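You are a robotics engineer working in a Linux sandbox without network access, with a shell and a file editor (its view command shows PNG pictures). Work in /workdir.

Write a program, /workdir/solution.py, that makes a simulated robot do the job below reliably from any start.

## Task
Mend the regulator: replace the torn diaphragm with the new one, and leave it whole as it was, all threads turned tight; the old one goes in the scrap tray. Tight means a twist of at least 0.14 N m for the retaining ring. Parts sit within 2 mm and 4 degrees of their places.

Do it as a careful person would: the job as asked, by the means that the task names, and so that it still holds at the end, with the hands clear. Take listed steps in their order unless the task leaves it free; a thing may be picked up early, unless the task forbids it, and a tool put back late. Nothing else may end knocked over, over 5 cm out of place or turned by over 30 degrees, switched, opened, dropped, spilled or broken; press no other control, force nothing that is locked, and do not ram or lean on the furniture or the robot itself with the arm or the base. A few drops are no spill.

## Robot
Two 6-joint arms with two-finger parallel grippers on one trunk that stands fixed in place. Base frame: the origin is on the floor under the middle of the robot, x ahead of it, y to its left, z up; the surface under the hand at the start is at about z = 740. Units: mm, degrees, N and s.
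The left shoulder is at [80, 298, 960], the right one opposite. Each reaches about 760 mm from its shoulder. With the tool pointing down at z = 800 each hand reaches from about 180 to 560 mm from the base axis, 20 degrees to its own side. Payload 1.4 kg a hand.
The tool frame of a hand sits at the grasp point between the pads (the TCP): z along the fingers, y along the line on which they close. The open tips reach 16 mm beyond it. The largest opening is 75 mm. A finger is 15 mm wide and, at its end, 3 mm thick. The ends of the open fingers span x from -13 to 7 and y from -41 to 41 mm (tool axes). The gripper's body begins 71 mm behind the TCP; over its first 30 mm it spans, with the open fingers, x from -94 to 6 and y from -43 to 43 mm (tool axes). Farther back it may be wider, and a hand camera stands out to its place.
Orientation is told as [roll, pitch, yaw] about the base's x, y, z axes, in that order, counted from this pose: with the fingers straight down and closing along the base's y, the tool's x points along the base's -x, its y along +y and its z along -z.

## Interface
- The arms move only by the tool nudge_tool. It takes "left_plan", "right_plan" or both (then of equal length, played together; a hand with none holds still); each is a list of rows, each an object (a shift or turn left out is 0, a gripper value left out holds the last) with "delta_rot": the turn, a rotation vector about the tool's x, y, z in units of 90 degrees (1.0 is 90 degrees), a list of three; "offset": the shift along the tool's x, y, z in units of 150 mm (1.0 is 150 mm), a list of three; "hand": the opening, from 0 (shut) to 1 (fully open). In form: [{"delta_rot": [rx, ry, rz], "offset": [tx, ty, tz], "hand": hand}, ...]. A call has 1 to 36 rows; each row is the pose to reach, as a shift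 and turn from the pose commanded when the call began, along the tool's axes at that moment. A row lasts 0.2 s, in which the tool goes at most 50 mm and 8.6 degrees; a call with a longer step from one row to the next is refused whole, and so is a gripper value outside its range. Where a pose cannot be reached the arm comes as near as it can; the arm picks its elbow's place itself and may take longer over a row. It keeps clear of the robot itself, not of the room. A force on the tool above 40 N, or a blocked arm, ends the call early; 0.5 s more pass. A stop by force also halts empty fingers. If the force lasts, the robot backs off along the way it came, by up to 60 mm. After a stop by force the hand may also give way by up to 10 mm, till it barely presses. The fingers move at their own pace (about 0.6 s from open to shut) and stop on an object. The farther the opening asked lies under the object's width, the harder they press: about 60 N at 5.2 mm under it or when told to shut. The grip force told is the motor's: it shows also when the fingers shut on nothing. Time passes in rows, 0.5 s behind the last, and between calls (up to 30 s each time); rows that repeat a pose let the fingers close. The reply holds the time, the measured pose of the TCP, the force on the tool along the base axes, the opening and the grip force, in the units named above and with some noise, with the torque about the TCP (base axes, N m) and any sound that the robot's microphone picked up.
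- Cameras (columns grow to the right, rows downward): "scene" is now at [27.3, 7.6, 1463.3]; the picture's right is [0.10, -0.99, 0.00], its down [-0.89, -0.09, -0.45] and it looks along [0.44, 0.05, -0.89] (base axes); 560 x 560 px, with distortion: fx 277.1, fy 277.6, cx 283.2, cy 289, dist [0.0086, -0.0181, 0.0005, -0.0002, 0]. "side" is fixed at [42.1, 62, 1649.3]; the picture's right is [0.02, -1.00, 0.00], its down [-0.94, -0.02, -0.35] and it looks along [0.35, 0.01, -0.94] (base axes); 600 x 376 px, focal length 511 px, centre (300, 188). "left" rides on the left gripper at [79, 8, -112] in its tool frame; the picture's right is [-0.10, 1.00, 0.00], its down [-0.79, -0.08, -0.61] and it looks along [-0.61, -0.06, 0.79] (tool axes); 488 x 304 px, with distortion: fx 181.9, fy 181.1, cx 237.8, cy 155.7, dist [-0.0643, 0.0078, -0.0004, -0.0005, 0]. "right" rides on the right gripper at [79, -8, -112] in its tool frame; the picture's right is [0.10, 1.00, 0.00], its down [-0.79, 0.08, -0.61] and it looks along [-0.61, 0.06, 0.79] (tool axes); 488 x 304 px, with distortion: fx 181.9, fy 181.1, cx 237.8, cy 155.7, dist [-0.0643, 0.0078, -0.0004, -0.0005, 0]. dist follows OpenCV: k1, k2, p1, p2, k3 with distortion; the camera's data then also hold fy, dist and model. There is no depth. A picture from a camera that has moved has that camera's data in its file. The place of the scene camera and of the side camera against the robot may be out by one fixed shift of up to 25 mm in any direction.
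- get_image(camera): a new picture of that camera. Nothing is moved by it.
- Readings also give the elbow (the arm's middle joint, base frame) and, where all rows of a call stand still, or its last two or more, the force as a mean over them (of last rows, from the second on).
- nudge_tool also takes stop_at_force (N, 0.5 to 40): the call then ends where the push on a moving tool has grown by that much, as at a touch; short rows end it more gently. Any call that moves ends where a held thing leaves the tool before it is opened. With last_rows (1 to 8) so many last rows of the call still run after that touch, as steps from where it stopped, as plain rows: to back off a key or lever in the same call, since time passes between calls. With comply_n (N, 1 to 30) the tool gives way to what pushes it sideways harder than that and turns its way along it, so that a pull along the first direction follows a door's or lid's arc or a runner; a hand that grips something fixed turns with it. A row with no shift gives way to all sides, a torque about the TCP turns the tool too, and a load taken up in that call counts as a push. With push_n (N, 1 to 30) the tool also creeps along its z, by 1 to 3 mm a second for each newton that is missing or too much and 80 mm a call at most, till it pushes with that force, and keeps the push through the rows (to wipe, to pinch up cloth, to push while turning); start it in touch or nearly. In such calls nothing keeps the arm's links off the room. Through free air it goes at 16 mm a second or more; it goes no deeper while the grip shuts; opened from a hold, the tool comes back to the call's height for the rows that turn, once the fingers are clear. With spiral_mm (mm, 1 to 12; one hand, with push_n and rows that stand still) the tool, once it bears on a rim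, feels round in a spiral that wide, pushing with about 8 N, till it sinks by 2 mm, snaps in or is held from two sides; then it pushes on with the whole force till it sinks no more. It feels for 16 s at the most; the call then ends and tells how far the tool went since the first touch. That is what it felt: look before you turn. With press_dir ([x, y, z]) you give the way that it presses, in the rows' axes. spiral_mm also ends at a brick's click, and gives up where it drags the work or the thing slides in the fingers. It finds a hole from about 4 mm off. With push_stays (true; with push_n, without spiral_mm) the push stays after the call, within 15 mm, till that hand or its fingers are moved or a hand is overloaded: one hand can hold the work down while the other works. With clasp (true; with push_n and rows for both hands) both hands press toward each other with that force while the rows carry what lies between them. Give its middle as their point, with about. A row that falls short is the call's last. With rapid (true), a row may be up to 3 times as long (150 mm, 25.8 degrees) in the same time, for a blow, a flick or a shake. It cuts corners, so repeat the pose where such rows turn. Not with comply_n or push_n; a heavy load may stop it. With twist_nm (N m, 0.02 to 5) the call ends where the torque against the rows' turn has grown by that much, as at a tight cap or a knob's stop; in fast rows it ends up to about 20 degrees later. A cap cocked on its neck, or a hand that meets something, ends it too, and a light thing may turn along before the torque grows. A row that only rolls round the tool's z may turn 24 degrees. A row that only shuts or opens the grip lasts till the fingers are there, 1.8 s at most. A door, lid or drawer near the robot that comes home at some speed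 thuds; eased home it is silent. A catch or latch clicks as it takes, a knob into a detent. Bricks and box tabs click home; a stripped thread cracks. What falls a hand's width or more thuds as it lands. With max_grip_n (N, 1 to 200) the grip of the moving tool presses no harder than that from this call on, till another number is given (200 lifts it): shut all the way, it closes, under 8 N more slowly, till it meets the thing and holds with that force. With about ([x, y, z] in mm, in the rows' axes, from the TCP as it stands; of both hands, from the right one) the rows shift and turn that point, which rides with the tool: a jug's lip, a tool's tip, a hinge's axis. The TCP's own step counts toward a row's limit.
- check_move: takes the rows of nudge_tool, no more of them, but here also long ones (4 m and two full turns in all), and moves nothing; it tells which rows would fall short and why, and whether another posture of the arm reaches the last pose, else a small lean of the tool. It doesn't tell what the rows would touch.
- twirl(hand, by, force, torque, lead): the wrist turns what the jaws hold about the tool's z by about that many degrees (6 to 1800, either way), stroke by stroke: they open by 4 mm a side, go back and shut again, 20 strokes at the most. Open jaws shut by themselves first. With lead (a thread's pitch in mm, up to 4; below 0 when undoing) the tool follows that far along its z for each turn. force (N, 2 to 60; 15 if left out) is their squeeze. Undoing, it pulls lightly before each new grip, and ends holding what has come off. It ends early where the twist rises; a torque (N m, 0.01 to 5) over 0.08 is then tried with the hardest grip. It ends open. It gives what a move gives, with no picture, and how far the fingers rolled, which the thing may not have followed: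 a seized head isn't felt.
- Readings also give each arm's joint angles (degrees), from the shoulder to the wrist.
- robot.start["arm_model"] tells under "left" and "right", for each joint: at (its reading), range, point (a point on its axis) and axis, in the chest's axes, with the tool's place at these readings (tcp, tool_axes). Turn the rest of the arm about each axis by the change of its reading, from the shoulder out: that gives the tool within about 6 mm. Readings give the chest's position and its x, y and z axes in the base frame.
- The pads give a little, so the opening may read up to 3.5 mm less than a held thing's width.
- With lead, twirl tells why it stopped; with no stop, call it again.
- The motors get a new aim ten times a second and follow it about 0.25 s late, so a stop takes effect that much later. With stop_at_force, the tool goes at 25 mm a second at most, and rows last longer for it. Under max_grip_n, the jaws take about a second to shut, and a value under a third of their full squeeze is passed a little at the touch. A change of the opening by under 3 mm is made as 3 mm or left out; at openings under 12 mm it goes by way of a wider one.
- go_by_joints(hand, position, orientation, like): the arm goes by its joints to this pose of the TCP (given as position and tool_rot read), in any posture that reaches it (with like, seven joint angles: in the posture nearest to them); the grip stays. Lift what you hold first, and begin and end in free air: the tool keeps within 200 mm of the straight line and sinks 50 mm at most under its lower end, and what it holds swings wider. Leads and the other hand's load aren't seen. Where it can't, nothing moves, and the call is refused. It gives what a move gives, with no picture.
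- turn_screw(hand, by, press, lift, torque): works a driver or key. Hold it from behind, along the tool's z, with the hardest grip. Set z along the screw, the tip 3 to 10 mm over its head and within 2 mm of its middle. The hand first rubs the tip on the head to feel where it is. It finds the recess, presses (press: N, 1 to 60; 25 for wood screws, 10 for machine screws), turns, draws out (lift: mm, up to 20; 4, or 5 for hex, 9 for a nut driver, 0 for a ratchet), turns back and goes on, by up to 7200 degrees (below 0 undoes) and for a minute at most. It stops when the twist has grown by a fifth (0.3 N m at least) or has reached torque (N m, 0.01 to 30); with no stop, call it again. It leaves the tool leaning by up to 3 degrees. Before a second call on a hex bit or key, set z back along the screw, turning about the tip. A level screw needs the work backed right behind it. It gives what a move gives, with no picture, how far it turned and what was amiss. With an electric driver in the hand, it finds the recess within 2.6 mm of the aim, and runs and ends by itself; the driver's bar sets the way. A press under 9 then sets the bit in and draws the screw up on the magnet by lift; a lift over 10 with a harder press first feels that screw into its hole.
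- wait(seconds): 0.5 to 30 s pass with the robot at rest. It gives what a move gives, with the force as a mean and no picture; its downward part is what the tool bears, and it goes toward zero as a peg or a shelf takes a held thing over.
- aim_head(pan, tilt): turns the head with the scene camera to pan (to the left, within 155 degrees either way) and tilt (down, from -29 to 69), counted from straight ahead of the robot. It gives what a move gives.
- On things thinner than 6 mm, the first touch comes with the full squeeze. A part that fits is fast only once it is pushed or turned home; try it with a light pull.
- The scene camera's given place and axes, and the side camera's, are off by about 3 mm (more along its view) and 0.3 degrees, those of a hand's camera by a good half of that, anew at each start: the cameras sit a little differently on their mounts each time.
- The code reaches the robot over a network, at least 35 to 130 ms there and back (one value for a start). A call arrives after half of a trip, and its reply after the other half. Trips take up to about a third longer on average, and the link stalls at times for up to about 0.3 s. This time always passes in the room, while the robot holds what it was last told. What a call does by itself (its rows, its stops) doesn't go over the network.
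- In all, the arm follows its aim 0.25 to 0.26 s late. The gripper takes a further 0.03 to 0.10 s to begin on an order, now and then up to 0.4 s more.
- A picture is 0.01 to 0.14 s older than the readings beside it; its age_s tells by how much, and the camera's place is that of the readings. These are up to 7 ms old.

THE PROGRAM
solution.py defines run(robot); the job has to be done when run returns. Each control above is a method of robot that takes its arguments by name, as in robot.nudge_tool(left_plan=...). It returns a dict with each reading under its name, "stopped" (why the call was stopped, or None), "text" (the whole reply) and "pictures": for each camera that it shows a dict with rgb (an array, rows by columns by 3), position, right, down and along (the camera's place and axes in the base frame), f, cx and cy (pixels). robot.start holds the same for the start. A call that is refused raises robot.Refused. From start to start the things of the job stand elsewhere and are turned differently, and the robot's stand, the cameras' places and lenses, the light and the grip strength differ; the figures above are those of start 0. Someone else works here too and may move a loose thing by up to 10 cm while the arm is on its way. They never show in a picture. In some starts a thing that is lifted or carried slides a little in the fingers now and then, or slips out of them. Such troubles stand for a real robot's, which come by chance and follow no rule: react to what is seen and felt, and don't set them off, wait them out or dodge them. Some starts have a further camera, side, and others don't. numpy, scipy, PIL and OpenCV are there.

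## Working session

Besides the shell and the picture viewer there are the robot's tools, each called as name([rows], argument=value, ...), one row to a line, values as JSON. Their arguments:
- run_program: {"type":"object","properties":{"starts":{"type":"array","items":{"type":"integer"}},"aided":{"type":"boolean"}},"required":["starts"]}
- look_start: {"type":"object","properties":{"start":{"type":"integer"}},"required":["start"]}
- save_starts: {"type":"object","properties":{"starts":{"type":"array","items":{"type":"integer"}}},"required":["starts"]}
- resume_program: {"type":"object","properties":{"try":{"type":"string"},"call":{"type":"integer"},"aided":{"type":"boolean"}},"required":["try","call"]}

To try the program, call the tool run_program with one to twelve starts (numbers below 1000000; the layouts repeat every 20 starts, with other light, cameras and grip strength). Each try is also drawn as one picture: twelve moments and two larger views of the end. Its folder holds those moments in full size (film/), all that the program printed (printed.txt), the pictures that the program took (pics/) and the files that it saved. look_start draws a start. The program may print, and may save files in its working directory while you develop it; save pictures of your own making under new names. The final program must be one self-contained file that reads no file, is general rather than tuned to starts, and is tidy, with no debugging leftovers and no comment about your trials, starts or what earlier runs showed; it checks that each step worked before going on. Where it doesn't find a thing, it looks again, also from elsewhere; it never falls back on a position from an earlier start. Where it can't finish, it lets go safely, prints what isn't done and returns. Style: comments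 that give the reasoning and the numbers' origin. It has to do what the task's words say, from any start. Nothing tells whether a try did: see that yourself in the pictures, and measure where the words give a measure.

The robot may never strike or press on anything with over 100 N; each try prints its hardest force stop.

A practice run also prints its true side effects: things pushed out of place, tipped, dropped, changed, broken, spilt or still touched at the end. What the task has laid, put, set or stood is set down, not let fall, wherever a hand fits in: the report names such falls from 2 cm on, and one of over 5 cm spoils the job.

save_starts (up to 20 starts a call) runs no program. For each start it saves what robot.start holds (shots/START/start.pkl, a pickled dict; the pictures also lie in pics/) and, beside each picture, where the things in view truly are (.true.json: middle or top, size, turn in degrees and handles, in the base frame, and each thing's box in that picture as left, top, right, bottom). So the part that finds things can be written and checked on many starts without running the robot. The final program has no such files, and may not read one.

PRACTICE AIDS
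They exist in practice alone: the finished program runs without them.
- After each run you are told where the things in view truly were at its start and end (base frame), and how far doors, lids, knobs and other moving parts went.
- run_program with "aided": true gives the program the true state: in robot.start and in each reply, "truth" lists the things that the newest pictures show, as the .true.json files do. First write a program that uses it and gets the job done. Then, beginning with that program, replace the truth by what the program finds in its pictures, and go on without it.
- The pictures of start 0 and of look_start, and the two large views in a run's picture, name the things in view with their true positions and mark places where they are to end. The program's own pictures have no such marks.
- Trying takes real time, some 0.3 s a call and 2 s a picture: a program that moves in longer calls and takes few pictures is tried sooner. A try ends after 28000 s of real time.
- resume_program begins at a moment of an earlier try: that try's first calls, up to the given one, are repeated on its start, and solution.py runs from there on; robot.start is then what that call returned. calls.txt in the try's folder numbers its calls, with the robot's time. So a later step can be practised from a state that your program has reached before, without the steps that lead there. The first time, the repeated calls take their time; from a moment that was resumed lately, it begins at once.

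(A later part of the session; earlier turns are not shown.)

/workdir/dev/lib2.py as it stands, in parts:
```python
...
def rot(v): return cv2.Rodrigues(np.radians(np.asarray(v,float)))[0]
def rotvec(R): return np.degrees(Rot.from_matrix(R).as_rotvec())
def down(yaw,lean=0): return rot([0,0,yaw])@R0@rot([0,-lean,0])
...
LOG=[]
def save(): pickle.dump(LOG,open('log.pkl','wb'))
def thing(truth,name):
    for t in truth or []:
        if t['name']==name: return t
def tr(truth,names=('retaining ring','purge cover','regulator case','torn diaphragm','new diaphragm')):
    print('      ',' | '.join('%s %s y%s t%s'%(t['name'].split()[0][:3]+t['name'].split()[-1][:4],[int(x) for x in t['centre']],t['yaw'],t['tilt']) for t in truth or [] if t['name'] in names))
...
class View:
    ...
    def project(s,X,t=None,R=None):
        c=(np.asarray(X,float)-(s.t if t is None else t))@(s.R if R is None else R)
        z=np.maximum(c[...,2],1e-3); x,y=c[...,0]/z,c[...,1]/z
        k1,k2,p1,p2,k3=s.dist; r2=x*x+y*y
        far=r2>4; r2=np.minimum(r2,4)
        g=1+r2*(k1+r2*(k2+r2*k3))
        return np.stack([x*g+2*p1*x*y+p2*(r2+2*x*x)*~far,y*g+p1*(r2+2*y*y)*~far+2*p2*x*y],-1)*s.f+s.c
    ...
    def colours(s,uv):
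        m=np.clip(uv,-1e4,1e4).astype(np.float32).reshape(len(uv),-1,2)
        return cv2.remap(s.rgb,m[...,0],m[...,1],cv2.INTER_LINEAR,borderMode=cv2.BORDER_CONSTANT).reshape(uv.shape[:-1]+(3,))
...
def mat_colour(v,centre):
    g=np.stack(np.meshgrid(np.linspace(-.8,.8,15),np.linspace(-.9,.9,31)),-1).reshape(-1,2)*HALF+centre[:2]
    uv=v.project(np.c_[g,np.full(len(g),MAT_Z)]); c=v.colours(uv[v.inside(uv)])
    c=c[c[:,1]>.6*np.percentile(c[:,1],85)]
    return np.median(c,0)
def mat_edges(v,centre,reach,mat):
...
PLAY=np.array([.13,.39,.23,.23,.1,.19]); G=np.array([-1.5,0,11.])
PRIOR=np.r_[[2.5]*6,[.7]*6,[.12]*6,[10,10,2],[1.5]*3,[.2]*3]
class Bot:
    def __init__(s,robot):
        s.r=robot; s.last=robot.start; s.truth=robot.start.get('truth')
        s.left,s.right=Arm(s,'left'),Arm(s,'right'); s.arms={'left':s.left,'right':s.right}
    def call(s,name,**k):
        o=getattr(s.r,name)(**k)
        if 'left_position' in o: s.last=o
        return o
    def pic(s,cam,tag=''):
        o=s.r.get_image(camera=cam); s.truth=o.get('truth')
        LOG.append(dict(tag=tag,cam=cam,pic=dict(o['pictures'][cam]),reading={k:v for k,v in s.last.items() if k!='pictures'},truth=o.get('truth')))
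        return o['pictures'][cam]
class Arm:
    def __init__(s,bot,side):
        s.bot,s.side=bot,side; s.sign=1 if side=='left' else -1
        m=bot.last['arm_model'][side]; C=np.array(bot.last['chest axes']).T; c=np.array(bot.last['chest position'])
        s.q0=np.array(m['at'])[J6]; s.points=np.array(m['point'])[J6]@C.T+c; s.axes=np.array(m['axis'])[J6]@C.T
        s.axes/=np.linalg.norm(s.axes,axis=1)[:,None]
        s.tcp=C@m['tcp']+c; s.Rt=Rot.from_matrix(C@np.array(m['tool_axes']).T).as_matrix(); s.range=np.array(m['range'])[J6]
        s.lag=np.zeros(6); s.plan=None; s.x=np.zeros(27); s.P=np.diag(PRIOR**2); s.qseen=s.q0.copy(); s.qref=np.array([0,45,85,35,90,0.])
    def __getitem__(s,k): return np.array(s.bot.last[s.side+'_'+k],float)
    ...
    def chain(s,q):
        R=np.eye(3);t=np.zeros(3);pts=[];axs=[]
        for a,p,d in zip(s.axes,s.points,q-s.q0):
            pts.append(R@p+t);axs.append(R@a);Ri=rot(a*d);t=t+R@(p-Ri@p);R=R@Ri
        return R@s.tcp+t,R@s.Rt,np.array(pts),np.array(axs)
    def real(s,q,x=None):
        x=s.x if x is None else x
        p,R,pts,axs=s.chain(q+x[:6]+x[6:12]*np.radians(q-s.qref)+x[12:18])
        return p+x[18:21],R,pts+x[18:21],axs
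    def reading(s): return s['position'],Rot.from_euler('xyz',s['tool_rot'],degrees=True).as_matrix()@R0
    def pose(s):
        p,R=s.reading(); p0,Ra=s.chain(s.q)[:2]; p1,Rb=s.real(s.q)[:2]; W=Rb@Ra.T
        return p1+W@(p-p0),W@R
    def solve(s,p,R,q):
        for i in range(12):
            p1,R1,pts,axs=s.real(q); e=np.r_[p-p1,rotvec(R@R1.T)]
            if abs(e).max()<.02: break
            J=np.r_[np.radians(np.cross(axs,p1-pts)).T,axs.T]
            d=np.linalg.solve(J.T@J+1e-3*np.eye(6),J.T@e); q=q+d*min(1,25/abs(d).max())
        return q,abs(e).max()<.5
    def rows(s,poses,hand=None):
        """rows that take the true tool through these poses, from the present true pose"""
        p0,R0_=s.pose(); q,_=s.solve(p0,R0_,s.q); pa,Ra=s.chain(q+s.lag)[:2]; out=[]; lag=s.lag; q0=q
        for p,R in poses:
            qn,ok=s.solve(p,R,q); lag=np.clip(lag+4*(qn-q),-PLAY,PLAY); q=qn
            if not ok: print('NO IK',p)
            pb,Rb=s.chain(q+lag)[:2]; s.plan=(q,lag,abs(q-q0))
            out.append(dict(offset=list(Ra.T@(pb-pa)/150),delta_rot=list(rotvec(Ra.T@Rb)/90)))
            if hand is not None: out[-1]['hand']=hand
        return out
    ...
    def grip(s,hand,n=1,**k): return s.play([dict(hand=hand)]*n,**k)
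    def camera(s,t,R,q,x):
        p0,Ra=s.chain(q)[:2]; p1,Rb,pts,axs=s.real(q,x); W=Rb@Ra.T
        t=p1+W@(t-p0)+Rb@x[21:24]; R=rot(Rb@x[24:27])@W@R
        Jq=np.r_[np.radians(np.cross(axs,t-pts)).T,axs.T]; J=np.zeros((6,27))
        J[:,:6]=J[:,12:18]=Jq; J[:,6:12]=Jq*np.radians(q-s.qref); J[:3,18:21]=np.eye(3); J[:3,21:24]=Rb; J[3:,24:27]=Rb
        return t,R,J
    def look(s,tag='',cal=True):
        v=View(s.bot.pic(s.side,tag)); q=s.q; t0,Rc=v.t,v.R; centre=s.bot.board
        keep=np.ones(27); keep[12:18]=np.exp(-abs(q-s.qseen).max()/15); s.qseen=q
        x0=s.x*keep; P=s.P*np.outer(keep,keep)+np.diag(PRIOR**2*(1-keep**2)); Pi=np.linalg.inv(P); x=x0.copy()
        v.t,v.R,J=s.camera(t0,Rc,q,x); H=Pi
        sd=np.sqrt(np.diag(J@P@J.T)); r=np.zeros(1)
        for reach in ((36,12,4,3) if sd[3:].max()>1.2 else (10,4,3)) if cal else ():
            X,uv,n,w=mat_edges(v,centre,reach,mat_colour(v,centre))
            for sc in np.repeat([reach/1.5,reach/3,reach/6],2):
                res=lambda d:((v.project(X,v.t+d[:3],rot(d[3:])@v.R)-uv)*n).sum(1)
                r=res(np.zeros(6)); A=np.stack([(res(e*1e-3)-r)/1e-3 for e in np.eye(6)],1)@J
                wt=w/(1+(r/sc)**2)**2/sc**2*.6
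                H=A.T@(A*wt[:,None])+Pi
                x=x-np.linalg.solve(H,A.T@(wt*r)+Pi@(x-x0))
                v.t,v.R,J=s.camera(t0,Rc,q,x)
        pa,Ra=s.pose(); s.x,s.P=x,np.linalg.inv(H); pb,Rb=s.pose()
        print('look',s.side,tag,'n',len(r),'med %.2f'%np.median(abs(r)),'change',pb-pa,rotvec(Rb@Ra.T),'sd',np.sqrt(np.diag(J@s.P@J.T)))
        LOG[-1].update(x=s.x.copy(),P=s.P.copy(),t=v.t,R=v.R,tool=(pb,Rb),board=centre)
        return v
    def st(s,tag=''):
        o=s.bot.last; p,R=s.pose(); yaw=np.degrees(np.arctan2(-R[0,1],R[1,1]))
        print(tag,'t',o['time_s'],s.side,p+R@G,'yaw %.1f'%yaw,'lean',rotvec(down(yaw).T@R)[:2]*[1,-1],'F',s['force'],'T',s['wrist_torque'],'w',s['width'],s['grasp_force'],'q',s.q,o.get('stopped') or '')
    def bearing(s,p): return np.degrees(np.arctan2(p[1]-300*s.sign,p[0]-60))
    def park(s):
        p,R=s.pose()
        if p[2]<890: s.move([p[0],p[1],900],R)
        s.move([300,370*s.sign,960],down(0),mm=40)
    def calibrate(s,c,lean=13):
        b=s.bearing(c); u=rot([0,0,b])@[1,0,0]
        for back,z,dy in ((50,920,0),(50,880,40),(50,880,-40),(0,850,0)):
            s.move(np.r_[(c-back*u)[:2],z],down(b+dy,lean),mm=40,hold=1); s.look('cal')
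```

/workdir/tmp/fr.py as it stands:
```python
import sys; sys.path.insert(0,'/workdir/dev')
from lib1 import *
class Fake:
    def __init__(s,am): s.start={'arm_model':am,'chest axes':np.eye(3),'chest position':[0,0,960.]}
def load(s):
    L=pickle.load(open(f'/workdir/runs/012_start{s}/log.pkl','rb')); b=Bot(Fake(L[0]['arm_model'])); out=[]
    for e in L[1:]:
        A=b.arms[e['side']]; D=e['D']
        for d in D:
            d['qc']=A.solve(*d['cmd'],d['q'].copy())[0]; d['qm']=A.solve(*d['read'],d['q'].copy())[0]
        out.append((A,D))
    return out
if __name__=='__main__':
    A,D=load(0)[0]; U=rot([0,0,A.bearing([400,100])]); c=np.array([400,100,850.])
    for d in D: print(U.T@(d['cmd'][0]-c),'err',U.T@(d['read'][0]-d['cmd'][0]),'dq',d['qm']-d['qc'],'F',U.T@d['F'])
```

View /workdir/tmp/a.png

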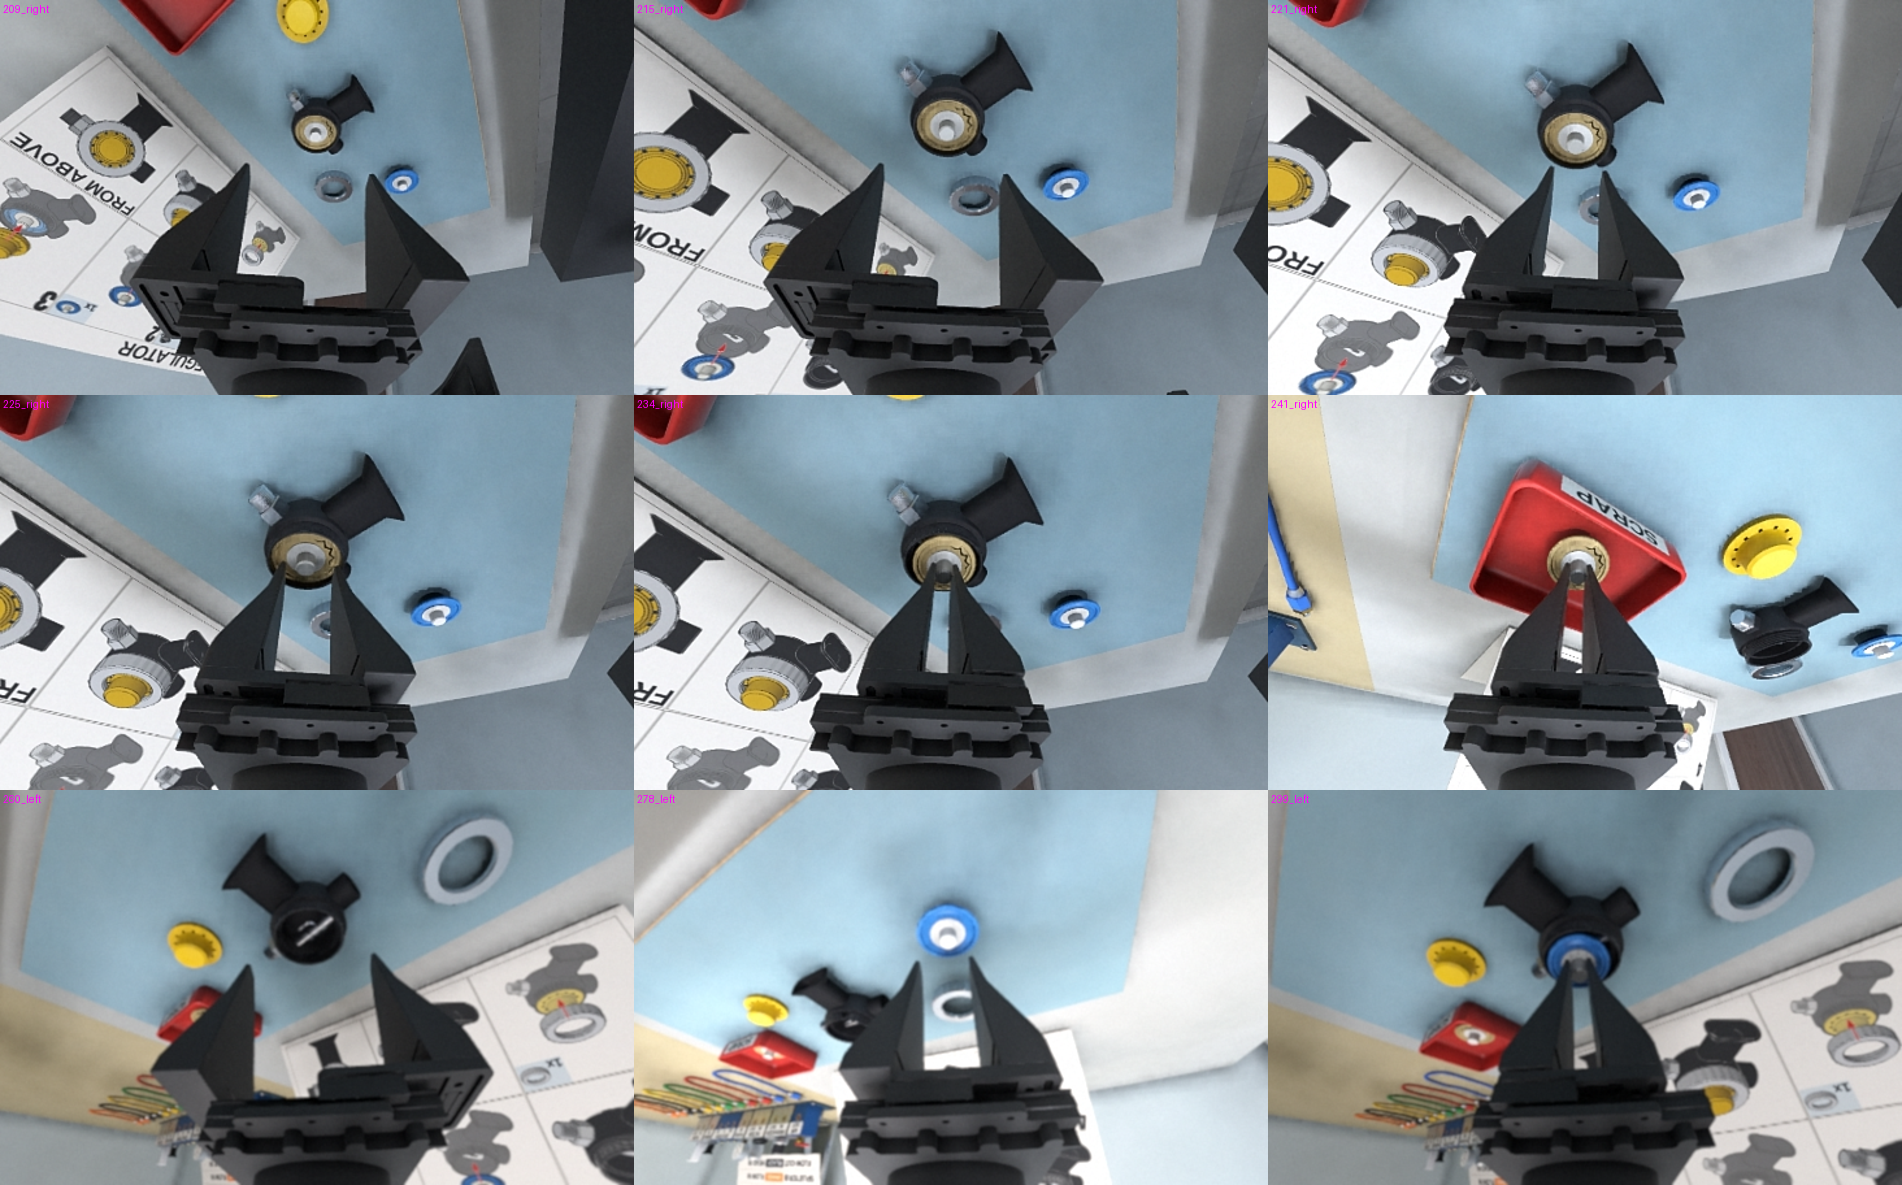

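```bash
cd /workdir; cat tmp/fr2.py; cat > tmp/dr.py <<'E'
import sys; sys.path.insert(0,'/workdir/dev')
from lib2 import *
for s in range(20):
    d=pickle.load(open(f'shots/{s}/start.pkl','rb')); print(s,d['left_position'],d['left_tool_rot'],d['right_position'],d['right_tool_rot'],d['chest position'],d['head pan, tilt'], list(d['pictures']))
class R: pass
for s in (0,7):
    L=pickle.load(open(f'runs/012_start{s}/log.pkl','rb')); r=R(); r.start=pickle.load(open(f'shots/{s}/start.pkl','rb')); b=Bot(r)
    for e in L[1:]:
        T=b.arms[e['side']]
        for i,d in enumerate(e['D']):
            if i>55 and i%4==2:
                p0,Ra=T.chain(d['q'])[:2]; p,Rr=d['read']; 
                q,_=T.solve(d['cmd'][0]-p+p0,d['cmd'][1]@Rr.T@Ra,d['q']); print(s,e['side'],d['q'],q-d['q'],d['cmd'][0]-p,rotvec(d['cmd'][1]@Rr.T),p-p0)
E
python tmp/dr.py
```

```text
from fr import *
for s in (0,7,12):
  for A,D in load(s):
    qc=np.array([d['qc'] for d in D]);qm=np.array([d['qm'] for d in D]); best=[];rm=[];r0=[];bias=[]
    for j in range(6):
        out=[]
        for f in np.arange(0,1,.02):
            lag=0;e=[];bs=[]
            for i in range(1,len(D)):
                dc=qc[i,j]-qc[i-1,j];dm=qm[i,j]-qm[i-1,j]
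                new=np.clip(lag+dc,-f,f); pred=dc-(new-lag)
                if abs(dc)<4: e.append(dm-pred)
                lag=new if abs(dc)>4 else np.clip(lag+dc-dm,-f,f)*.5+.5*new; bs.append(qc[i,j]-qm[i,j]-lag)
            out.append((np.sqrt(np.mean(np.square(e))),f,np.mean(bs),np.std(bs)))
        best.append(min(out)[1]);rm.append(min(out)[0]);r0.append(out[0][0]);bias.append(min(out)[2:])
    print(s,A.side,'f',np.array(best),'rms',np.array(rm),'none',np.array(r0),'bias',np.array(bias)[:,0],np.array(bias)[:,1])
0 [333.7, 261.8, 999.0] [0.0, 0.4, 0.1] [266.4, -64.8, 1019.2] [0.0, -0.4, 0.0] [-0.1, 0.1, 960.0] [5.9, 63.5] ['scene', 'right', 'left', 'side']
1 [305.5, 137.0, 974.6] [0.1, -0.3, -0.1] [309.7, -123.5, 975.0] [0.6, -0.1, 0.0] [0.0, 0.0, 959.8] [3.1, 58.2] ['scene', 'right', 'left', 'side']
2 [328.7, 219.7, 975.0] [-0.5, -0.3, 0.1] [268.7, -39.5, 974.1] [-1.3, 0.4, 0.1] [-0.0, 0.0, 960.2] [2.8, 66.6] ['scene', 'right', 'left', 'side']
3 [297.7, 150.9, 1009.4] [-0.3, 0.2, 0.1] [303.4, -129.8, 974.9] [-0.6, 1.3, 0.2] [-0.0, -0.1, 959.9] [-1.6, 60.8] ['scene', 'right', 'left', 'side']
4 [265.5, 68.8, 975.0] [0.0, -0.4, -0.1] [304.5, -136.1, 1008.4] [0.6, 0.0, 0.0] [-0.1, -0.1, 960.1] [-6.3, 57.9] ['scene', 'right', 'left', 'side']
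5 [298.9, 152.3, 975.1] [0.0, -0.4, 0.1] [306.5, -133.6, 1006.9] [0.4, -0.4, 0.2] [-0.1, 0.1, 960.1] [-5.9, 58.8] ['scene', 'right', 'left', 'side']
6 [316.8, 104.4, 975.2] [-0.6, 0.0, 0.0] [304.6, -142.8, 972.6] [0.8, -0.8, 0.0] [0.1, 0.0, 960.0] [-14.2, 63.6] ['scene', 'right', 'left', 'side']
7 [319.3, 103.9, 975.0] [-0.1, -0.4, 0.1] [334.6, -210.4, 974.5] [0.4, -0.1, 0.0] [0.1, -0.0, 960.0] [-5.5, 58.3] ['scene', 'right', 'left', 'side']
8 [289.5, 270.5, 974.4] [0.4, -0.1, 0.1] [272.4, -10.8, 973.9] [0.1, 0.1, 0.2] [0.0, 0.1, 959.9] [14.9, 63.0] ['scene', 'right', 'left', 'side']
9 [293.7, 160.3, 1005.2] [0.1, -0.3, -0.1] [260.2, -89.1, 1023.7] [0.0, -0.4, 0.1] [0.1, -0.0, 960.0] [-1.2, 58.3] ['scene', 'right', 'left', 'side']
10 [315.4, 108.3, 975.1] [-0.5, -0.1, -0.1] [343.7, -234.3, 1006.4] [0.3, 1.1, 0.1] [0.0, 0.0, 959.8] [-16.6, 64.3] ['scene', 'right', 'left', 'side']
11 [252.6, 109.8, 1026.5] [0.2, -0.4, 0.2] [280.0, -183.1, 1014.0] [0.3, 0.0, -0.2] [0.0, -0.1, 960.1] [-6.0, 57.8] ['scene', 'right', 'left', 'side']
12 [297.9, 152.2, 975.1] [0.0, -0.3, -0.1] [308.7, -128.0, 974.6] [0.0, -0.2, 0.2] [-0.2, 0.1, 959.9] [-7.5, 66.6] ['scene', 'right', 'left', 'side']
13 [346.2, 190.2, 975.1] [-0.7, -0.3, 0.1] [301.8, -141.4, 974.6] [0.4, 0.0, 0.2] [0.1, 0.1, 960.0] [-7.3, 61.6] ['scene', 'right', 'left', 'side']
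14 [296.6, 152.7, 1009.1] [-1.3, -0.3, -0.1] [255.3, -98.7, 1020.5] [0.2, -0.3, 0.1] [0.1, 0.1, 960.0] [-6.6, 58.4] ['scene', 'right', 'left', 'side']
15 [289.0, 167.3, 1025.5] [-0.2, 0.1, 0.1] [315.2, -109.4, 974.8] [0.3, 0.1, 0.0] [0.0, -0.1, 960.1] [-16.3, 54.7] ['scene', 'right', 'left', 'side']
16 [339.7, 196.9, 974.2] [0.7, 1.2, 0.0] [260.7, -84.7, 1019.9] [0.1, -0.3, 0.2] [0.0, 0.0, 959.9] [-4.5, 66.6] ['scene', 'right', 'left', 'side']
17 [293.9, 159.1, 974.9] [-0.5, 0.0, 0.1] [259.8, -82.5, 996.1] [0.6, -0.1, 0.1] [-0.0, 0.1, 959.9] [0.0, 62.4] ['scene', 'right', 'left', 'side']
18 [267.0, 55.3, 975.7] [-0.7, 0.0, -0.1] [308.0, -245.6, 974.7] [0.4, 0.1, 0.0] [-0.1, -0.2, 959.9] [-16.7, 58.2] ['scene', 'right', 'left', 'side']
19 [344.5, 193.0, 974.8] [-0.3, 0.0, 0.1] [270.7, -34.6, 974.9] [0.4, 0.0, 0.2] [-0.0, 0.1, 959.9] [5.6, 66.3] ['scene', 'right', 'left', 'side']
0 left [30.6 31.4 91.7 46.9 89.8  0.2] [-0.12 -0.46  0.09 -0.03  0.17 -0.18] [1.1 1.  2.6] [-0.03 -0.44 -0.03] [ 0.37 -0.13 -0.11]
0 left [30.6 31.5 92.4 45.6 89.8  0.1] [-0.14  0.03  0.46 -0.39  0.18 -0.11] [-0.1  1.9 -2.1] [ 0.22 -0.01  0.07] [ 0.38 -0.42  0.15]
0 left [30.5 31.8 93.6 43.9 89.8  0.1] [-0.01  0.4   0.17 -0.17  0.19 -0.07] [-0.6  1.1 -3.3] [ 0.37  0.25 -0.03] [ 0.81 -0.38  0.25]
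0 left [30.5 32.5 94.1 42.7 89.8  0.1] [-0.05  0.06 -0.02  0.16  0.18 -0.12] [-0.1  1.2 -0.3] [ 0.27  0.07 -0.03] [-0.32 -0.11 -0.15]
0 left [30.6 32.4 93.6 44.1 89.8  0.1] [-0.09 -0.53 -0.26  0.29  0.17 -0.16] [1.8 0.4 4.5] [-0.08 -0.53 -0.03] [ 0.53 -0.13  0.36]
0 left [30.5 32.4 93.1 44.6 89.8  0.1] [-0.04 -0.65 -0.07  0.21  0.18 -0.11] [1.1 0.4 4.5] [-0.08 -0.53 -0.03] [ 0.17 -0.3   0.32]
0 left [ 35.4  41.5  83.7  48.6  81.3 -55.9] [ 0.1   0.34  0.34 -0.32 -0.   -0.08] [-1.6   0.21 -3.87] [ 0.21  0.29 -0.18] [ 0.49 -0.04 -0.09]
0 left [ 27.5  17.7 119.1  35.7  96.7  40.7] [-0.25 -0.51  0.31 -0.27  0.07 -0.32] [0.91 1.49 1.44] [-0.1  -0.44 -0.06] [ 0.54 -0.28 -0.07]
0 left [15.3 36.2 82.8 51.5 93.4 17.6] [ 0.01 -0.52  0.05  0.06 -0.29 -0.04] [ 0.07 -0.97  3.41] [-0.38 -0.32 -0.1 ] [ 0.36 -0.5   0.09]
0 left [ 28.1  29.3 100.1  40.3  91.7   8.9] [-0.16  0.18 -0.24  0.14 -0.14 -0.15] [ 0.79  0.41 -0.17] [-0.06  0.13 -0.01] [ 0.57 -0.15  0.26]
0 left [ 36.2  53.9  60.   58.   83.3 -41. ] [-0.34  0.51 -0.49  0.26 -0.17 -0.08] [ 1.57  1.86 -2.  ] [0.03 0.31 0.24] [ 0.18 -0.45  0.04]
0 left [ 36.3  38.1  73.2  59.7  87.1 -14.1] [ 0.54 -0.6  -0.8   0.19  0.32  0.1 ] [ 1.08 -4.82  7.81] [-0.48 -1.15 -0.39] [-0.1  -0.22 -0.41]
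0 left [28.  39.1 82.1 50.2 95.7 33.6] [-0.23 -0.19  0.15  0.14  0.15 -0.09] [0.12 2.48 0.68] [0.2  0.02 0.17] [ 0.4  -0.38  0.28]
0 left [ 17.5  33.8  81.9  56.5  83.4 -40.3] [ 0.01 -0.11  0.22 -0.33 -0.21 -0.08] [ 0.22 -0.75 -0.21] [-0.26 -0.16 -0.12] [-0.31 -0.6  -0.41]
0 left [ 19.9  25.2 114.1  31.9  94.4  27.2] [-0.04 -0.45 -0.22  0.18  0.36 -0.08] [2.25 0.61 3.23] [ 0.18 -0.58  0.02] [-0.06 -0.36  0.36]
0 left [ 37.4  28.1 104.   42.   98.2  53.4] [-0.19  0.25 -0.07 -0.44  0.18 -0.02] [ 2.47  0.32 -1.3 ] [-0.01 -0.32  0.18] [ 0.37 -0.33  0.41]
0 right [30.2 31.5 91.5 47.1 90.1 -0.4] [ 0.19 -0.53  0.31 -0.27 -0.15  0.32] [-0.7  1.9  2.2] [ 0.42 -0.33 -0.1 ] [-0.11  0.13  0.11]
0 right [30.3 31.6 92.5 45.6 90.1 -0.3] [ 0.13  0.02  0.24 -0.35 -0.14  0.36] [-0.7  1.4 -1.1] [ 0.22  0.01 -0.2 ] [-0.12 -0.26  0.22]
0 right [30.3 31.9 93.5 44.1 90.1 -0.3] [ 0.12  0.29  0.25 -0.43 -0.15  0.25] [-0.9  1.2 -2.9] [ 0.12  0.19 -0.1 ] [ 0.1  -0.05  0.09]
0 right [30.3 32.4 94.1 43.  90.1 -0.3] [ 0.13  0.03  0.15 -0.08 -0.15  0.26] [-1.3  1.  -0.8] [ 0.12  0.19 -0.1 ] [ 0.39  0.09 -0.3 ]
0 right [30.4 32.4 93.5 44.2 90.1 -0.3] [ 0.07 -0.5  -0.3   0.3  -0.15  0.3 ] [0.7 1.7 4.5] [ 0.42 -0.33 -0.2 ] [ 0.08 -0.42 -0.05]
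0 right [30.3 32.3 93.1 44.7 90.1 -0.3] [ 0.14 -0.58 -0.06  0.14 -0.05  0.27] [0.1 1.6 4. ] [ 0.34 -0.38 -0.12] [-0.04  0.05  0.16]
0 right [ 26.1  30.3  94.2  47.6  83.9 -36.4] [-0.06 -0.52 -0.28  0.3  -0.16 -0.1 ] [1.22 0.59 4.49] [ 0.36 -0.4   0.06] [-0.26 -0.06  0.09]
0 right [ 43.9  27.5 100.2  44.4  83.5 -38.3] [ 0.06 -0.18  0.2  -0.29  0.02 -0.06] [0.13 0.49 0.3 ] [ 0.17 -0.22  0.12] [ 0.09 -0.54 -0.25]
0 right [ 32.4  20.8 112.   37.2  90.    1.2] [-0.02 -0.28 -0.19  0.08  0.2  -0.06] [1.65 0.18 2.26] [ 0.04 -0.44  0.01] [-0.15 -0.08  0.14]
0 right [ 26.7  20.3 104.2  47.   84.2 -34.7] [ 0.31 -0.05  0.45 -0.45 -0.1   0.28] [-1.68  1.77 -1.58] [0.13 0.04 0.05] [ 0.1  -0.38 -0.21]
0 right [ 33.1  19.5 104.   46.7  88.7  -5.8] [-0.06 -0.38  0.04 -0.28  0.2  -0.21] [ 1.88 -0.1   1.98] [ 0.15 -0.65  0.12] [-0.01 -0.68 -0.06]
0 right [26.4 48.  70.6 53.7 96.  35.5] [ 0.3  -0.55  0.13 -0.21  0.15  0.26] [0.42 2.6  3.65] [ 0.19 -0.64  0.03] [0.05 0.1  0.12]
0 right [ 21.4  31.7  96.2  44.8  83.3 -41.6] [ 0.16  0.01 -0.37 -0.09 -0.25  0.09] [1.72 2.72 1.34] [ 0.4  -0.31  0.11] [ 0.17 -0.32  0.23]
0 right [22.  27.6 96.7 46.2 93.6 21. ] [ 0.11 -0.62  0.51 -0.02  0.22  0.31] [-1.72 -0.35  1.77] [-0.1  -0.2  -0.23] [ 0.26 -0.06  0.18]
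0 right [ 20.5  32.   81.7  58.2  84.5 -34.4] [ 0.04 -0.01  0.03 -0.51 -0.35 -0.01] [ 1.47  1.95 -0.12] [ 0.49 -0.34  0.1 ] [-0.07  0.26 -0.23]
0 right [32.  54.7 54.8 60.  91.4  9.5] [ 0.09  0.15 -0.19  0.31  0.4   0.19] [-0.49 -0.54 -0.41] [-0.44  0.04 -0.17] [ 0.31 -0.37  0.37]
7 left [30.7 31.5 91.6 47.2 90.4  0.3] [-0.22 -0.62  0.32 -0.4  -0.46 -0.38] [ 1.1 -0.1  2.7] [-0.69 -0.4  -0.24] [ 0.35 -0.06  0.06]
7 left [30.7 31.5 92.3 45.9 90.4  0.4] [-0.25  0.04  0.49 -0.53 -0.46 -0.32] [-0.2  0.9 -2.3] [-0.34  0.2  -0.14] [ 0.38 -0.22 -0.02]
7 left [30.7 31.8 93.5 44.1 90.4  0.3] [-0.22  0.39  0.2  -0.4  -0.47 -0.38] [ 0.   0.5 -3.4] [-0.24  0.37 -0.24] [ 0.05  0.17 -0.02]
7 left [30.7 32.4 94.  43.1 90.4  0.3] [-0.22  0.15  0.1  -0.15 -0.45 -0.28] [ 0.   0.5 -1.4] [-0.29  0.29 -0.14] [-0.03  0.22 -0.06]
7 left [30.6 32.4 93.5 44.3 90.4  0.2] [-0.19 -0.44 -0.34  0.27 -0.44 -0.25] [ 1.6 -0.7  4.2] [-0.59 -0.23 -0.14] [-0.17 -0.33  0.29]
7 left [30.6 32.3 93.2 44.7 90.4  0.2] [-0.16 -0.58 -0.16  0.13 -0.44 -0.22] [ 1.3 -0.8  4.4] [-0.64 -0.32 -0.14] [-0.1  -0.09  0.21]
7 left [ 35.3  41.7  83.7  48.4  81.6 -56.1] [ 0.19  0.24  0.2  -0.04 -0.26  0.1 ] [-2.6  -0.89 -2.57] [ 0.02  0.49 -0.12] [-0.19  0.21  0.04]
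7 left [ 27.5  17.8 119.3  35.6  96.6  40.4] [-0.25 -0.57  0.   -0.16  0.23 -0.06] [2.71 0.89 2.84] [-0.12 -0.75  0.22] [-0.34  0.08 -0.2 ]
7 left [15.5 36.5 82.3 51.7 93.5 17.7] [-0.11 -0.84  0.51 -0.11 -0.39 -0.06] [-0.93 -0.07  3.71] [-0.48 -0.32 -0.02] [ 0.08  0.46 -0.2 ]
7 left [ 28.   29.1 100.1  40.2  92.1   8.9] [-0.08  0.41 -0.3   0.22 -0.49 -0.16] [-0.31 -0.69 -1.37] [-0.24  0.51 -0.17] [-0.23  0.01  0.27]
7 left [ 36.1  54.1  59.4  58.4  83.4 -41.2] [-0.24  0.35  0.   -0.11 -0.28  0.13] [ 0.27  1.16 -2.9 ] [-0.08  0.38  0.33] [-0.28  0.09 -0.02]
7 left [ 36.7  37.3  73.   59.6  87.  -14.3] [ 0.23  0.21 -0.47  0.25  0.47  0.33] [ 0.38 -1.02  0.61] [ 0.32 -0.24  0.17] [0.31 0.18 0.26]
7 left [27.9 39.1 81.8 50.4 95.6 33.8] [-0.18 -0.39  0.67 -0.29  0.17 -0.34] [-0.68  2.68 -0.12] [ 0.21 -0.08 -0.13] [-0.02 -0.14 -0.16]
7 left [ 17.3  33.8  81.5  56.5  83.4 -40.6] [ 0.31 -0.04  0.66 -0.31 -0.2   0.25] [-2.88 -2.25 -2.61] [-0.12  0.39 -0.1 ] [-0.11  0.27  0.31]
7 left [ 19.8  25.3 113.8  32.2  94.3  26.8] [ 0.09 -0.63  0.17 -0.09  0.46  0.34] [1.15 0.21 2.83] [ 0.19 -0.68  0.32] [ 0.19 -0.11  0.27]
7 left [ 37.4  28.3 103.5  42.1  98.2  53.4] [-0.25  0.07  0.32 -0.5   0.17  0.04] [ 1.27  1.62 -1.7 ] [ 0.06 -0.19  0.3 ] [-0.49  0.04  0.13]
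7 right [30.3 31.4 91.4 47.1 90.  -0.2] [ 0.11 -0.48  0.45 -0.26  0.04  0.24] [-0.9  0.4  1.3] [ 0.15 -0.26 -0.13] [-0.1   0.55 -0.02]
7 right [30.4 31.5 92.4 45.6 90.  -0.1] [-0.    0.04  0.42 -0.26  0.02  0.13] [-1.2 -0.7 -2. ] [-0.1   0.17 -0.13] [0.18 0.75 0.08]
7 right [30.4 31.8 93.7 43.9 90.  -0.1] [ 0.08  0.42 -0.06 -0.16  0.02  0.11] [-0.1  0.6 -2.5] [-0.1   0.17 -0.03] [-0.13 -0.09 -0.12]
7 right [30.4 32.5 94.1 42.8 90.  -0.1] [ 0.08  0.04 -0.06  0.12  0.02  0.12] [-0.5  0.4  0. ] [-0.05  0.09 -0.03] [-0.5  -0.34 -0.42]
7 right [30.3 32.4 93.5 44.2 89.9 -0.2] [ 0.19 -0.49 -0.29  0.28  0.04  0.22] [0.6 1.9 4.4] [ 0.25 -0.43 -0.03] [ 0.05 -0.32  0.08]
7 right [30.3 32.2 93.1 44.6 89.9 -0.1] [ 0.13 -0.53 -0.04  0.16  0.03  0.16] [0.  1.1 3.6] [ 0.2  -0.34 -0.03] [-0.22 -0.12 -0.06]
7 right [ 26.4  30.1  94.1  47.7  83.8 -36.3] [-0.25 -0.42 -0.12  0.2  -0.05 -0.21] [ 1.32 -1.21  3.19] [ 0.18 -0.31 -0.04] [ 0.09 -0.29 -0.26]
7 right [ 44.   27.4 100.7  44.1  83.7 -38.5] [-0.03 -0.06 -0.23  0.05 -0.17  0.15] [0.63 1.19 1.3 ] [ 0.3  -0.04 -0.15] [0.38 0.11 0.14]
7 right [ 32.2  20.8 111.8  37.2  90.1   0.7] [ 0.24 -0.3   0.1   0.1   0.05  0.29] [-1.15  0.98  1.26] [ 0.05 -0.09 -0.06] [0.49 0.25 0.4 ]
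7 right [ 26.9  20.1 104.5  46.6  84.  -34.7] [ 0.11  0.1   0.23 -0.12  0.06  0.15] [-1.18  0.07 -1.48] [-0.13  0.18 -0.05] [ 0.02 -0.1  -0.16]
7 right [ 33.2  19.3 104.2  46.6  88.8  -5.7] [-0.14 -0.21 -0.17 -0.13  0.11 -0.2 ] [ 2.28 -0.1   1.88] [ 0.16 -0.51  0.03] [ 0.06 -0.48 -0.23]
7 right [26.7 47.8 70.5 53.8 96.  35.7] [ 0.08 -0.38  0.17 -0.29  0.16  0.15] [1.02 0.8  2.15] [ 0.11 -0.53 -0.09] [-0.09 -0.4  -0.28]
7 right [ 21.4  31.7  96.   45.   83.2 -41.8] [ 0.17 -0.02 -0.11 -0.42 -0.14  0.4 ] [1.52 2.52 0.54] [ 0.36 -0.4  -0.21] [-0.13 -0.11  0.27]
7 right [21.8 27.1 97.3 45.9 93.3 21. ] [ 0.37 -0.15 -0.09  0.31  0.47  0.38] [-0.92  1.05  1.27] [-0.39 -0.1  -0.08] [ 0.45 -0.32  0.04]
7 right [ 20.7  31.6  82.1  57.9  84.3 -34.2] [-0.12  0.42 -0.43 -0.16 -0.28 -0.2 ] [ 2.37  0.75 -1.02] [ 0.3  -0.09  0.12] [-0.02 -0.07 -0.22]
7 right [32.1 54.3 55.2 59.7 91.4  9.7] [-0.06  0.58 -0.69  0.79  0.4   0.06] [-0.19 -2.04 -1.71] [-0.68  0.37 -0.19] [0.21 0.45 0.22]
```

```bash
cd /workdir; python - <<'E'
s=open('dev/lib2.py').read()
i=s.index('    def rows(s,poses,hand=None):'); j=s.index('    def camera(s,t,R,q,x):')
new='''    def follow(s,poses,hand=None,free=True,hold=0,**k):
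        """take the true tool through these poses"""
        pa,Ra=s.cmd; q,lag=s.aim,s.lag; rows=[]; states=[]
        for p,R in poses:
            qn,ok=s.solve(p,R,q); lag=np.clip(lag+2*(qn-q),-PLAY,PLAY); q=qn
            if not ok: print('NO IK',p)
            pb,Rb=s.chain(q+lag+s.bias)[:2]; states.append(((pb,Rb),q,lag))
            rows.append(dict(offset=list(Ra.T@(pb-pa)/150),delta_rot=list(rotvec(Ra.T@Rb)/90)))
            if hand is not None: rows[-1]['hand']=hand
        o=s.bot.call('nudge_tool',**{s.side+'_plan':rows+rows[-1:]*hold},**k)
        s.cmd,s.aim,s.lag=states[-1]
        if o['stopped']: print('STOPPED',o['stopped']); s.sync()
        elif free: s.bias=s.bias+.4*np.clip(s.aim-s.solve(*s.pose(),s.q)[0],-1,1)
        return o
    def sync(s):
        s.cmd=s.reading(); s.aim=s.solve(*s.pose(),s.q)[0]; s.lag=np.zeros(6); s.bias=np.zeros(6)
    def aimed(s): p,R=s.real(s.aim)[:2]; return p+R@G,R
    def at(s): p,R=s.pose(); return p+R@G
    def line(s,g,R,mm=25,deg=7):
        g0,Ra=s.aimed(); g=np.asarray(g,float); w=rotvec(R@Ra.T)
        n=int(max(1,np.ceil(np.linalg.norm(g-g0)/mm),np.ceil(np.linalg.norm(w)/deg)))
        return [(g0+(g-g0)*i/n-rot(w*i/n)@Ra@G,rot(w*i/n)@Ra) for i in range(1,n+1)]
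    def to(s,g,R,tol=None,tries=4,mm=25,deg=7,**k):
        for i in range(tries if tol else 1):
            o=s.follow(s.line(g,R,mm,deg),**k); e=s.at()-g
            if tol and np.hypot(*e[:2])<tol and abs(e[2])<1.4*tol: break
        if tol: print('  to: tries',i+1,'err',e)
        return o
    def grip(s,hand,n=1,**k): return s.bot.call('nudge_tool',**{s.side+'_plan':[dict(hand=hand)]*n},**k)
    def fingers(s,v,reach):
        """finger outline: points in the tool frame, where they are seen, and the normals"""
        p,R=s.pose(); out=[]
        for sg in (1,-1):
            for line in FINGER:
                X=(line+[0,s['width']/2,0])*[1,sg,1]; u=v.project(p+X@R.T); tg=np.gradient(u,axis=0); tg/=np.linalg.norm(tg,axis=1)[:,None]
                n=np.c_[-tg[:,1],tg[:,0]]*sg; t=np.arange(-reach,reach+.01,.25); c=v.colours(u[:,None]+t[None,:,None]*n[:,None]).mean(2)
                g=np.gradient(gaussian_filter1d(c,2,axis=1),axis=1); k=np.argmax(g[:,2:-2],1)+2; i=np.arange(len(k))
                l,m,r=g[i,k-1],g[i,k],g[i,k+1]; d=t[k]+.125*(l-r)/np.minimum(l-2*m+r,-1e-9)
                ok=(m>3)&(abs(d)<reach-.6)&(c[:,0]<110); out.append((X[ok],(u+d[:,None]*n)[ok],n[ok]))
        return [np.vstack(a) for a in zip(*out)]
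'''
s=s[:i]+new+s[j:]
s=s.replace("s.lag=np.zeros(6); s.plan=None; s.x=np.zeros(27); s.P=np.diag(PRIOR**2); s.qseen=s.q0.copy(); s.qref=np.array([0,45,85,35,90,0.])","s.x=np.zeros(27); s.P=np.diag(PRIOR**2); s.qseen=s.q0.copy(); s.qref=np.array([0,45,85,35,90,0.]); s.sync()")
s=s.replace("class Bot:","""FINGER=[np.c_[[6.5]*10,[23.4,19.55,16.2,12.8,9.46,6.95,5.5,4.63,3.7,3.0],[-50,-40,-32,-24,-16,-8,0,5,10,14]],
        np.c_[[4.67,0.11,-3.59,-7.05,-11.53,-18.19,-23.24,-30.63,-38.86],[0]*9,[14.97,15.05,14.9,12.11,7.38,-0.68,-9.83,-21.8,-33.16]]]
class Bot:""")
s=s.replace("[1.5]*3,[.2]*3]","[1.7,1,2],[.2]*3]")
i=s.index("    def look(s,tag='',cal=True):"); j=s.index("    def st(s,tag=''):")
s=s[:i]+'''    def look(s,tag='',fingers=False):
        v=View(s.bot.pic(s.side,tag)); q=s.q; t0,Rc=v.t,v.R; centre=s.bot.board
        keep=np.ones(27); keep[12:18]=np.exp(-abs(q-s.qseen).max()/15); s.qseen=q
        s.x=s.x*keep; s.P=s.P*np.outer(keep,keep)+np.diag(PRIOR**2*(1-keep**2)); pa,Ra=s.pose()
        def update(measure,reaches,mount):
            x0=s.x; Pi=np.linalg.inv(s.P)
            for reach in reaches:
                v.t,v.R,J=s.camera(t0,Rc,q,s.x); X,uv,n,w=measure(reach)
                for sc in np.repeat([reach/1.5,reach/3,reach/6],2):
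                    p,R=s.pose(); Xw=p+X@R.T if mount else X
                    res=lambda d:((v.project(Xw,v.t+d[:3],rot(d[3:])@v.R)-uv)*n).sum(1)
                    r=res(np.zeros(6)); A=np.stack([(res(e*1e-3)-r)/1e-3 for e in np.eye(6)],1)@J
                    if mount: A[:,:21]=0
                    wt=w/(1+(r/sc)**2)**2/sc**2*.6
                    H=A.T@(A*wt[:,None])+Pi
                    s.x=s.x-np.linalg.solve(H,A.T@(wt*r)+Pi@(s.x-x0))
                    v.t,v.R,J=s.camera(t0,Rc,q,s.x)
            s.P=np.linalg.inv(H); return r
        if fingers:
            r=update(lambda reach:s.fingers(v,reach)+[.5],(9,5,3),True); print('  fingers n',len(r),'med %.2f'%np.median(abs(r)),s.x[21:27])
        J=s.camera(t0,Rc,q,s.x)[2]; sd=np.sqrt(np.diag(J@s.P@J.T))
        r=update(lambda reach:mat_edges(v,centre,reach,mat_colour(v,centre)),(36,12,4,3) if sd[3:].max()>1.2 else (10,4,3),False)
        pb,Rb=s.pose()
        print('look',s.side,tag,'n',len(r),'med %.2f'%np.median(abs(r)),'change',pb-pa,rotvec(Rb@Ra.T))
        LOG[-1].update(x=s.x.copy(),P=s.P.copy(),t=v.t,R=v.R,tool=(pb,Rb),board=centre)
        return v
'''+s[j:]
i=s.index("    def park(s):")
s=s[:i]+'''    def park(s):
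        g,R=s.aimed()
        if g[2]<880: s.to([g[0],g[1],890],R)
        s.to([300,370*s.sign,950],down(0),mm=40)
    def calibrate(s,c,lean=13):
        b=s.bearing(c); u=rot([0,0,b])@[1,0,0]
        for back,z,dy,hand in ((50,910,0,1),(50,870,40,.4),(50,870,-40,.4),(0,840,0,1)):
            s.to(np.r_[(c-back*u)[:2],z],down(b+dy,lean),mm=40,hold=1,hand=hand); s.look('cal',True)
'''
open('dev/lib3.py','w').write(s)
E
cat > dev/e13.py <<'E'
def run(robot):
    b=Bot(robot); LOG.append(dict(arm_model=robot.start['arm_model'],cam=None)); T=b.left
    T.park(); b.pic('scene')
    def P(n): return np.array(thing(b.truth,n)['centre'])
    c=P('new diaphragm'); b.board=P('regulator job board'); cov=P('purge cover'); ring=P('retaining ring')
    def see(tag): T.st(tag); T.look(tag); tr(b.truth)
    def at(p,z,**k): T.to([p[0],p[1],z],R,**k)
    T.calibrate(c); be=T.bearing(c); R=down(be,13)
    at(cov,820,hand=.6); see('over cover'); at(cov,785,tol=1); see('near'); at(cov,766,tol=.8,mm=6); see('at'); T.grip(0,max_grip_n=15); see('grip'); at(cov,815,mm=8); see('up')
    at(c,815,tol=1); see('over case'); at(c,807,tol=.7); see('near case')
    for z in (800,796,792,788): at(c,z,free=False); see('z%d'%z)
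    at(c,797,free=False); T.grip(.6); see('open'); at(c,830); see('cover in')
    at(ring,830,hand=1); see('over ring'); at(ring,785,tol=1); see('near'); at(ring,760,tol=.8,mm=6); see('at'); T.grip(0,max_grip_n=200); see('grip'); at(ring,820,mm=8); see('up')
    c=P('purge cover'); R=down(be+45,13); at(c,820); R=down(be+88,13)
    at(c,820,tol=1); see('over case'); at(c,806,tol=.7); see('near case')
    for z in (798,794,790,786,782,778): at(c,z,free=False); see('z%d'%z)
    save()
E
cat dev/lib3.py dev/e13.py > solution.py; tail -5 runs/013_start0/calls.txt; grep -n "" runs/010_start0/solution.py | sed -n '/def run/,$p'
```

```text
273 304.7 s get_image
274 305.7 s nudge_tool
275 305.8 s get_image
276 306.8 s nudge_tool
277 306.9 s get_image
176:def run(robot):
177:    b=Bot(robot); LOG.append(dict(arm_model=robot.start['arm_model'],cam=None))
178:    c=np.array(thing(b.truth,'retaining ring')['centre']); b.board=np.array(thing(b.truth,'regulator job board')['centre'])
179:    T,H=(b.left,b.right) if c[1]>0 else (b.right,b.left)
180:    H.park(); T.calibrate(c); be=T.bearing(c); lean=10.4
181:    def see(tag,pic=True):
182:        T.st(tag)
183:        if pic: b.pic(T.side,tag); tr(b.truth,('retaining ring','regulator case'))
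184:    for k,push in enumerate((25,10,10,10,10,10)):
185:        c=np.array(thing(b.truth,'retaining ring')['centre']); R=down(be-90,lean)
186:        T.move([c[0],c[1],825],R,mm=10,deg=8,it=2); T.look('hover')
187:        T.move([c[0],c[1],c[2]+14],R,it=2,mm=10,deg=8)
188:        T.grip(0); see('grip')
189:        if k==1:
190:            for d in (5,5,10,10,-10,-10,-5,-5):
191:                p,R=T.pose(); T.play(T.rows([(p-d*UP,R)]*3)); see('down %d'%d,False)
192:        p,R=T.pose()
193:        poses=[(p,R)]*8+[(p,rot([0,0,8*i])@R) for i in range(1,23)]
194:        o=T.play(T.rows(poses),push_n=push,press_dir=list(R.T@-UP)); see('turn %d'%(push))
195:        p,R=T.pose()
196:        for j in range(2):
197:            o=T.play([{}]*6,push_n=1,press_dir=list(R.T@-UP)); see('eased',False)
198:        T.grip(1); see('open')
199:        p,R=T.pose(); T.move([p[0],p[1],825],R)
200:    save()
```

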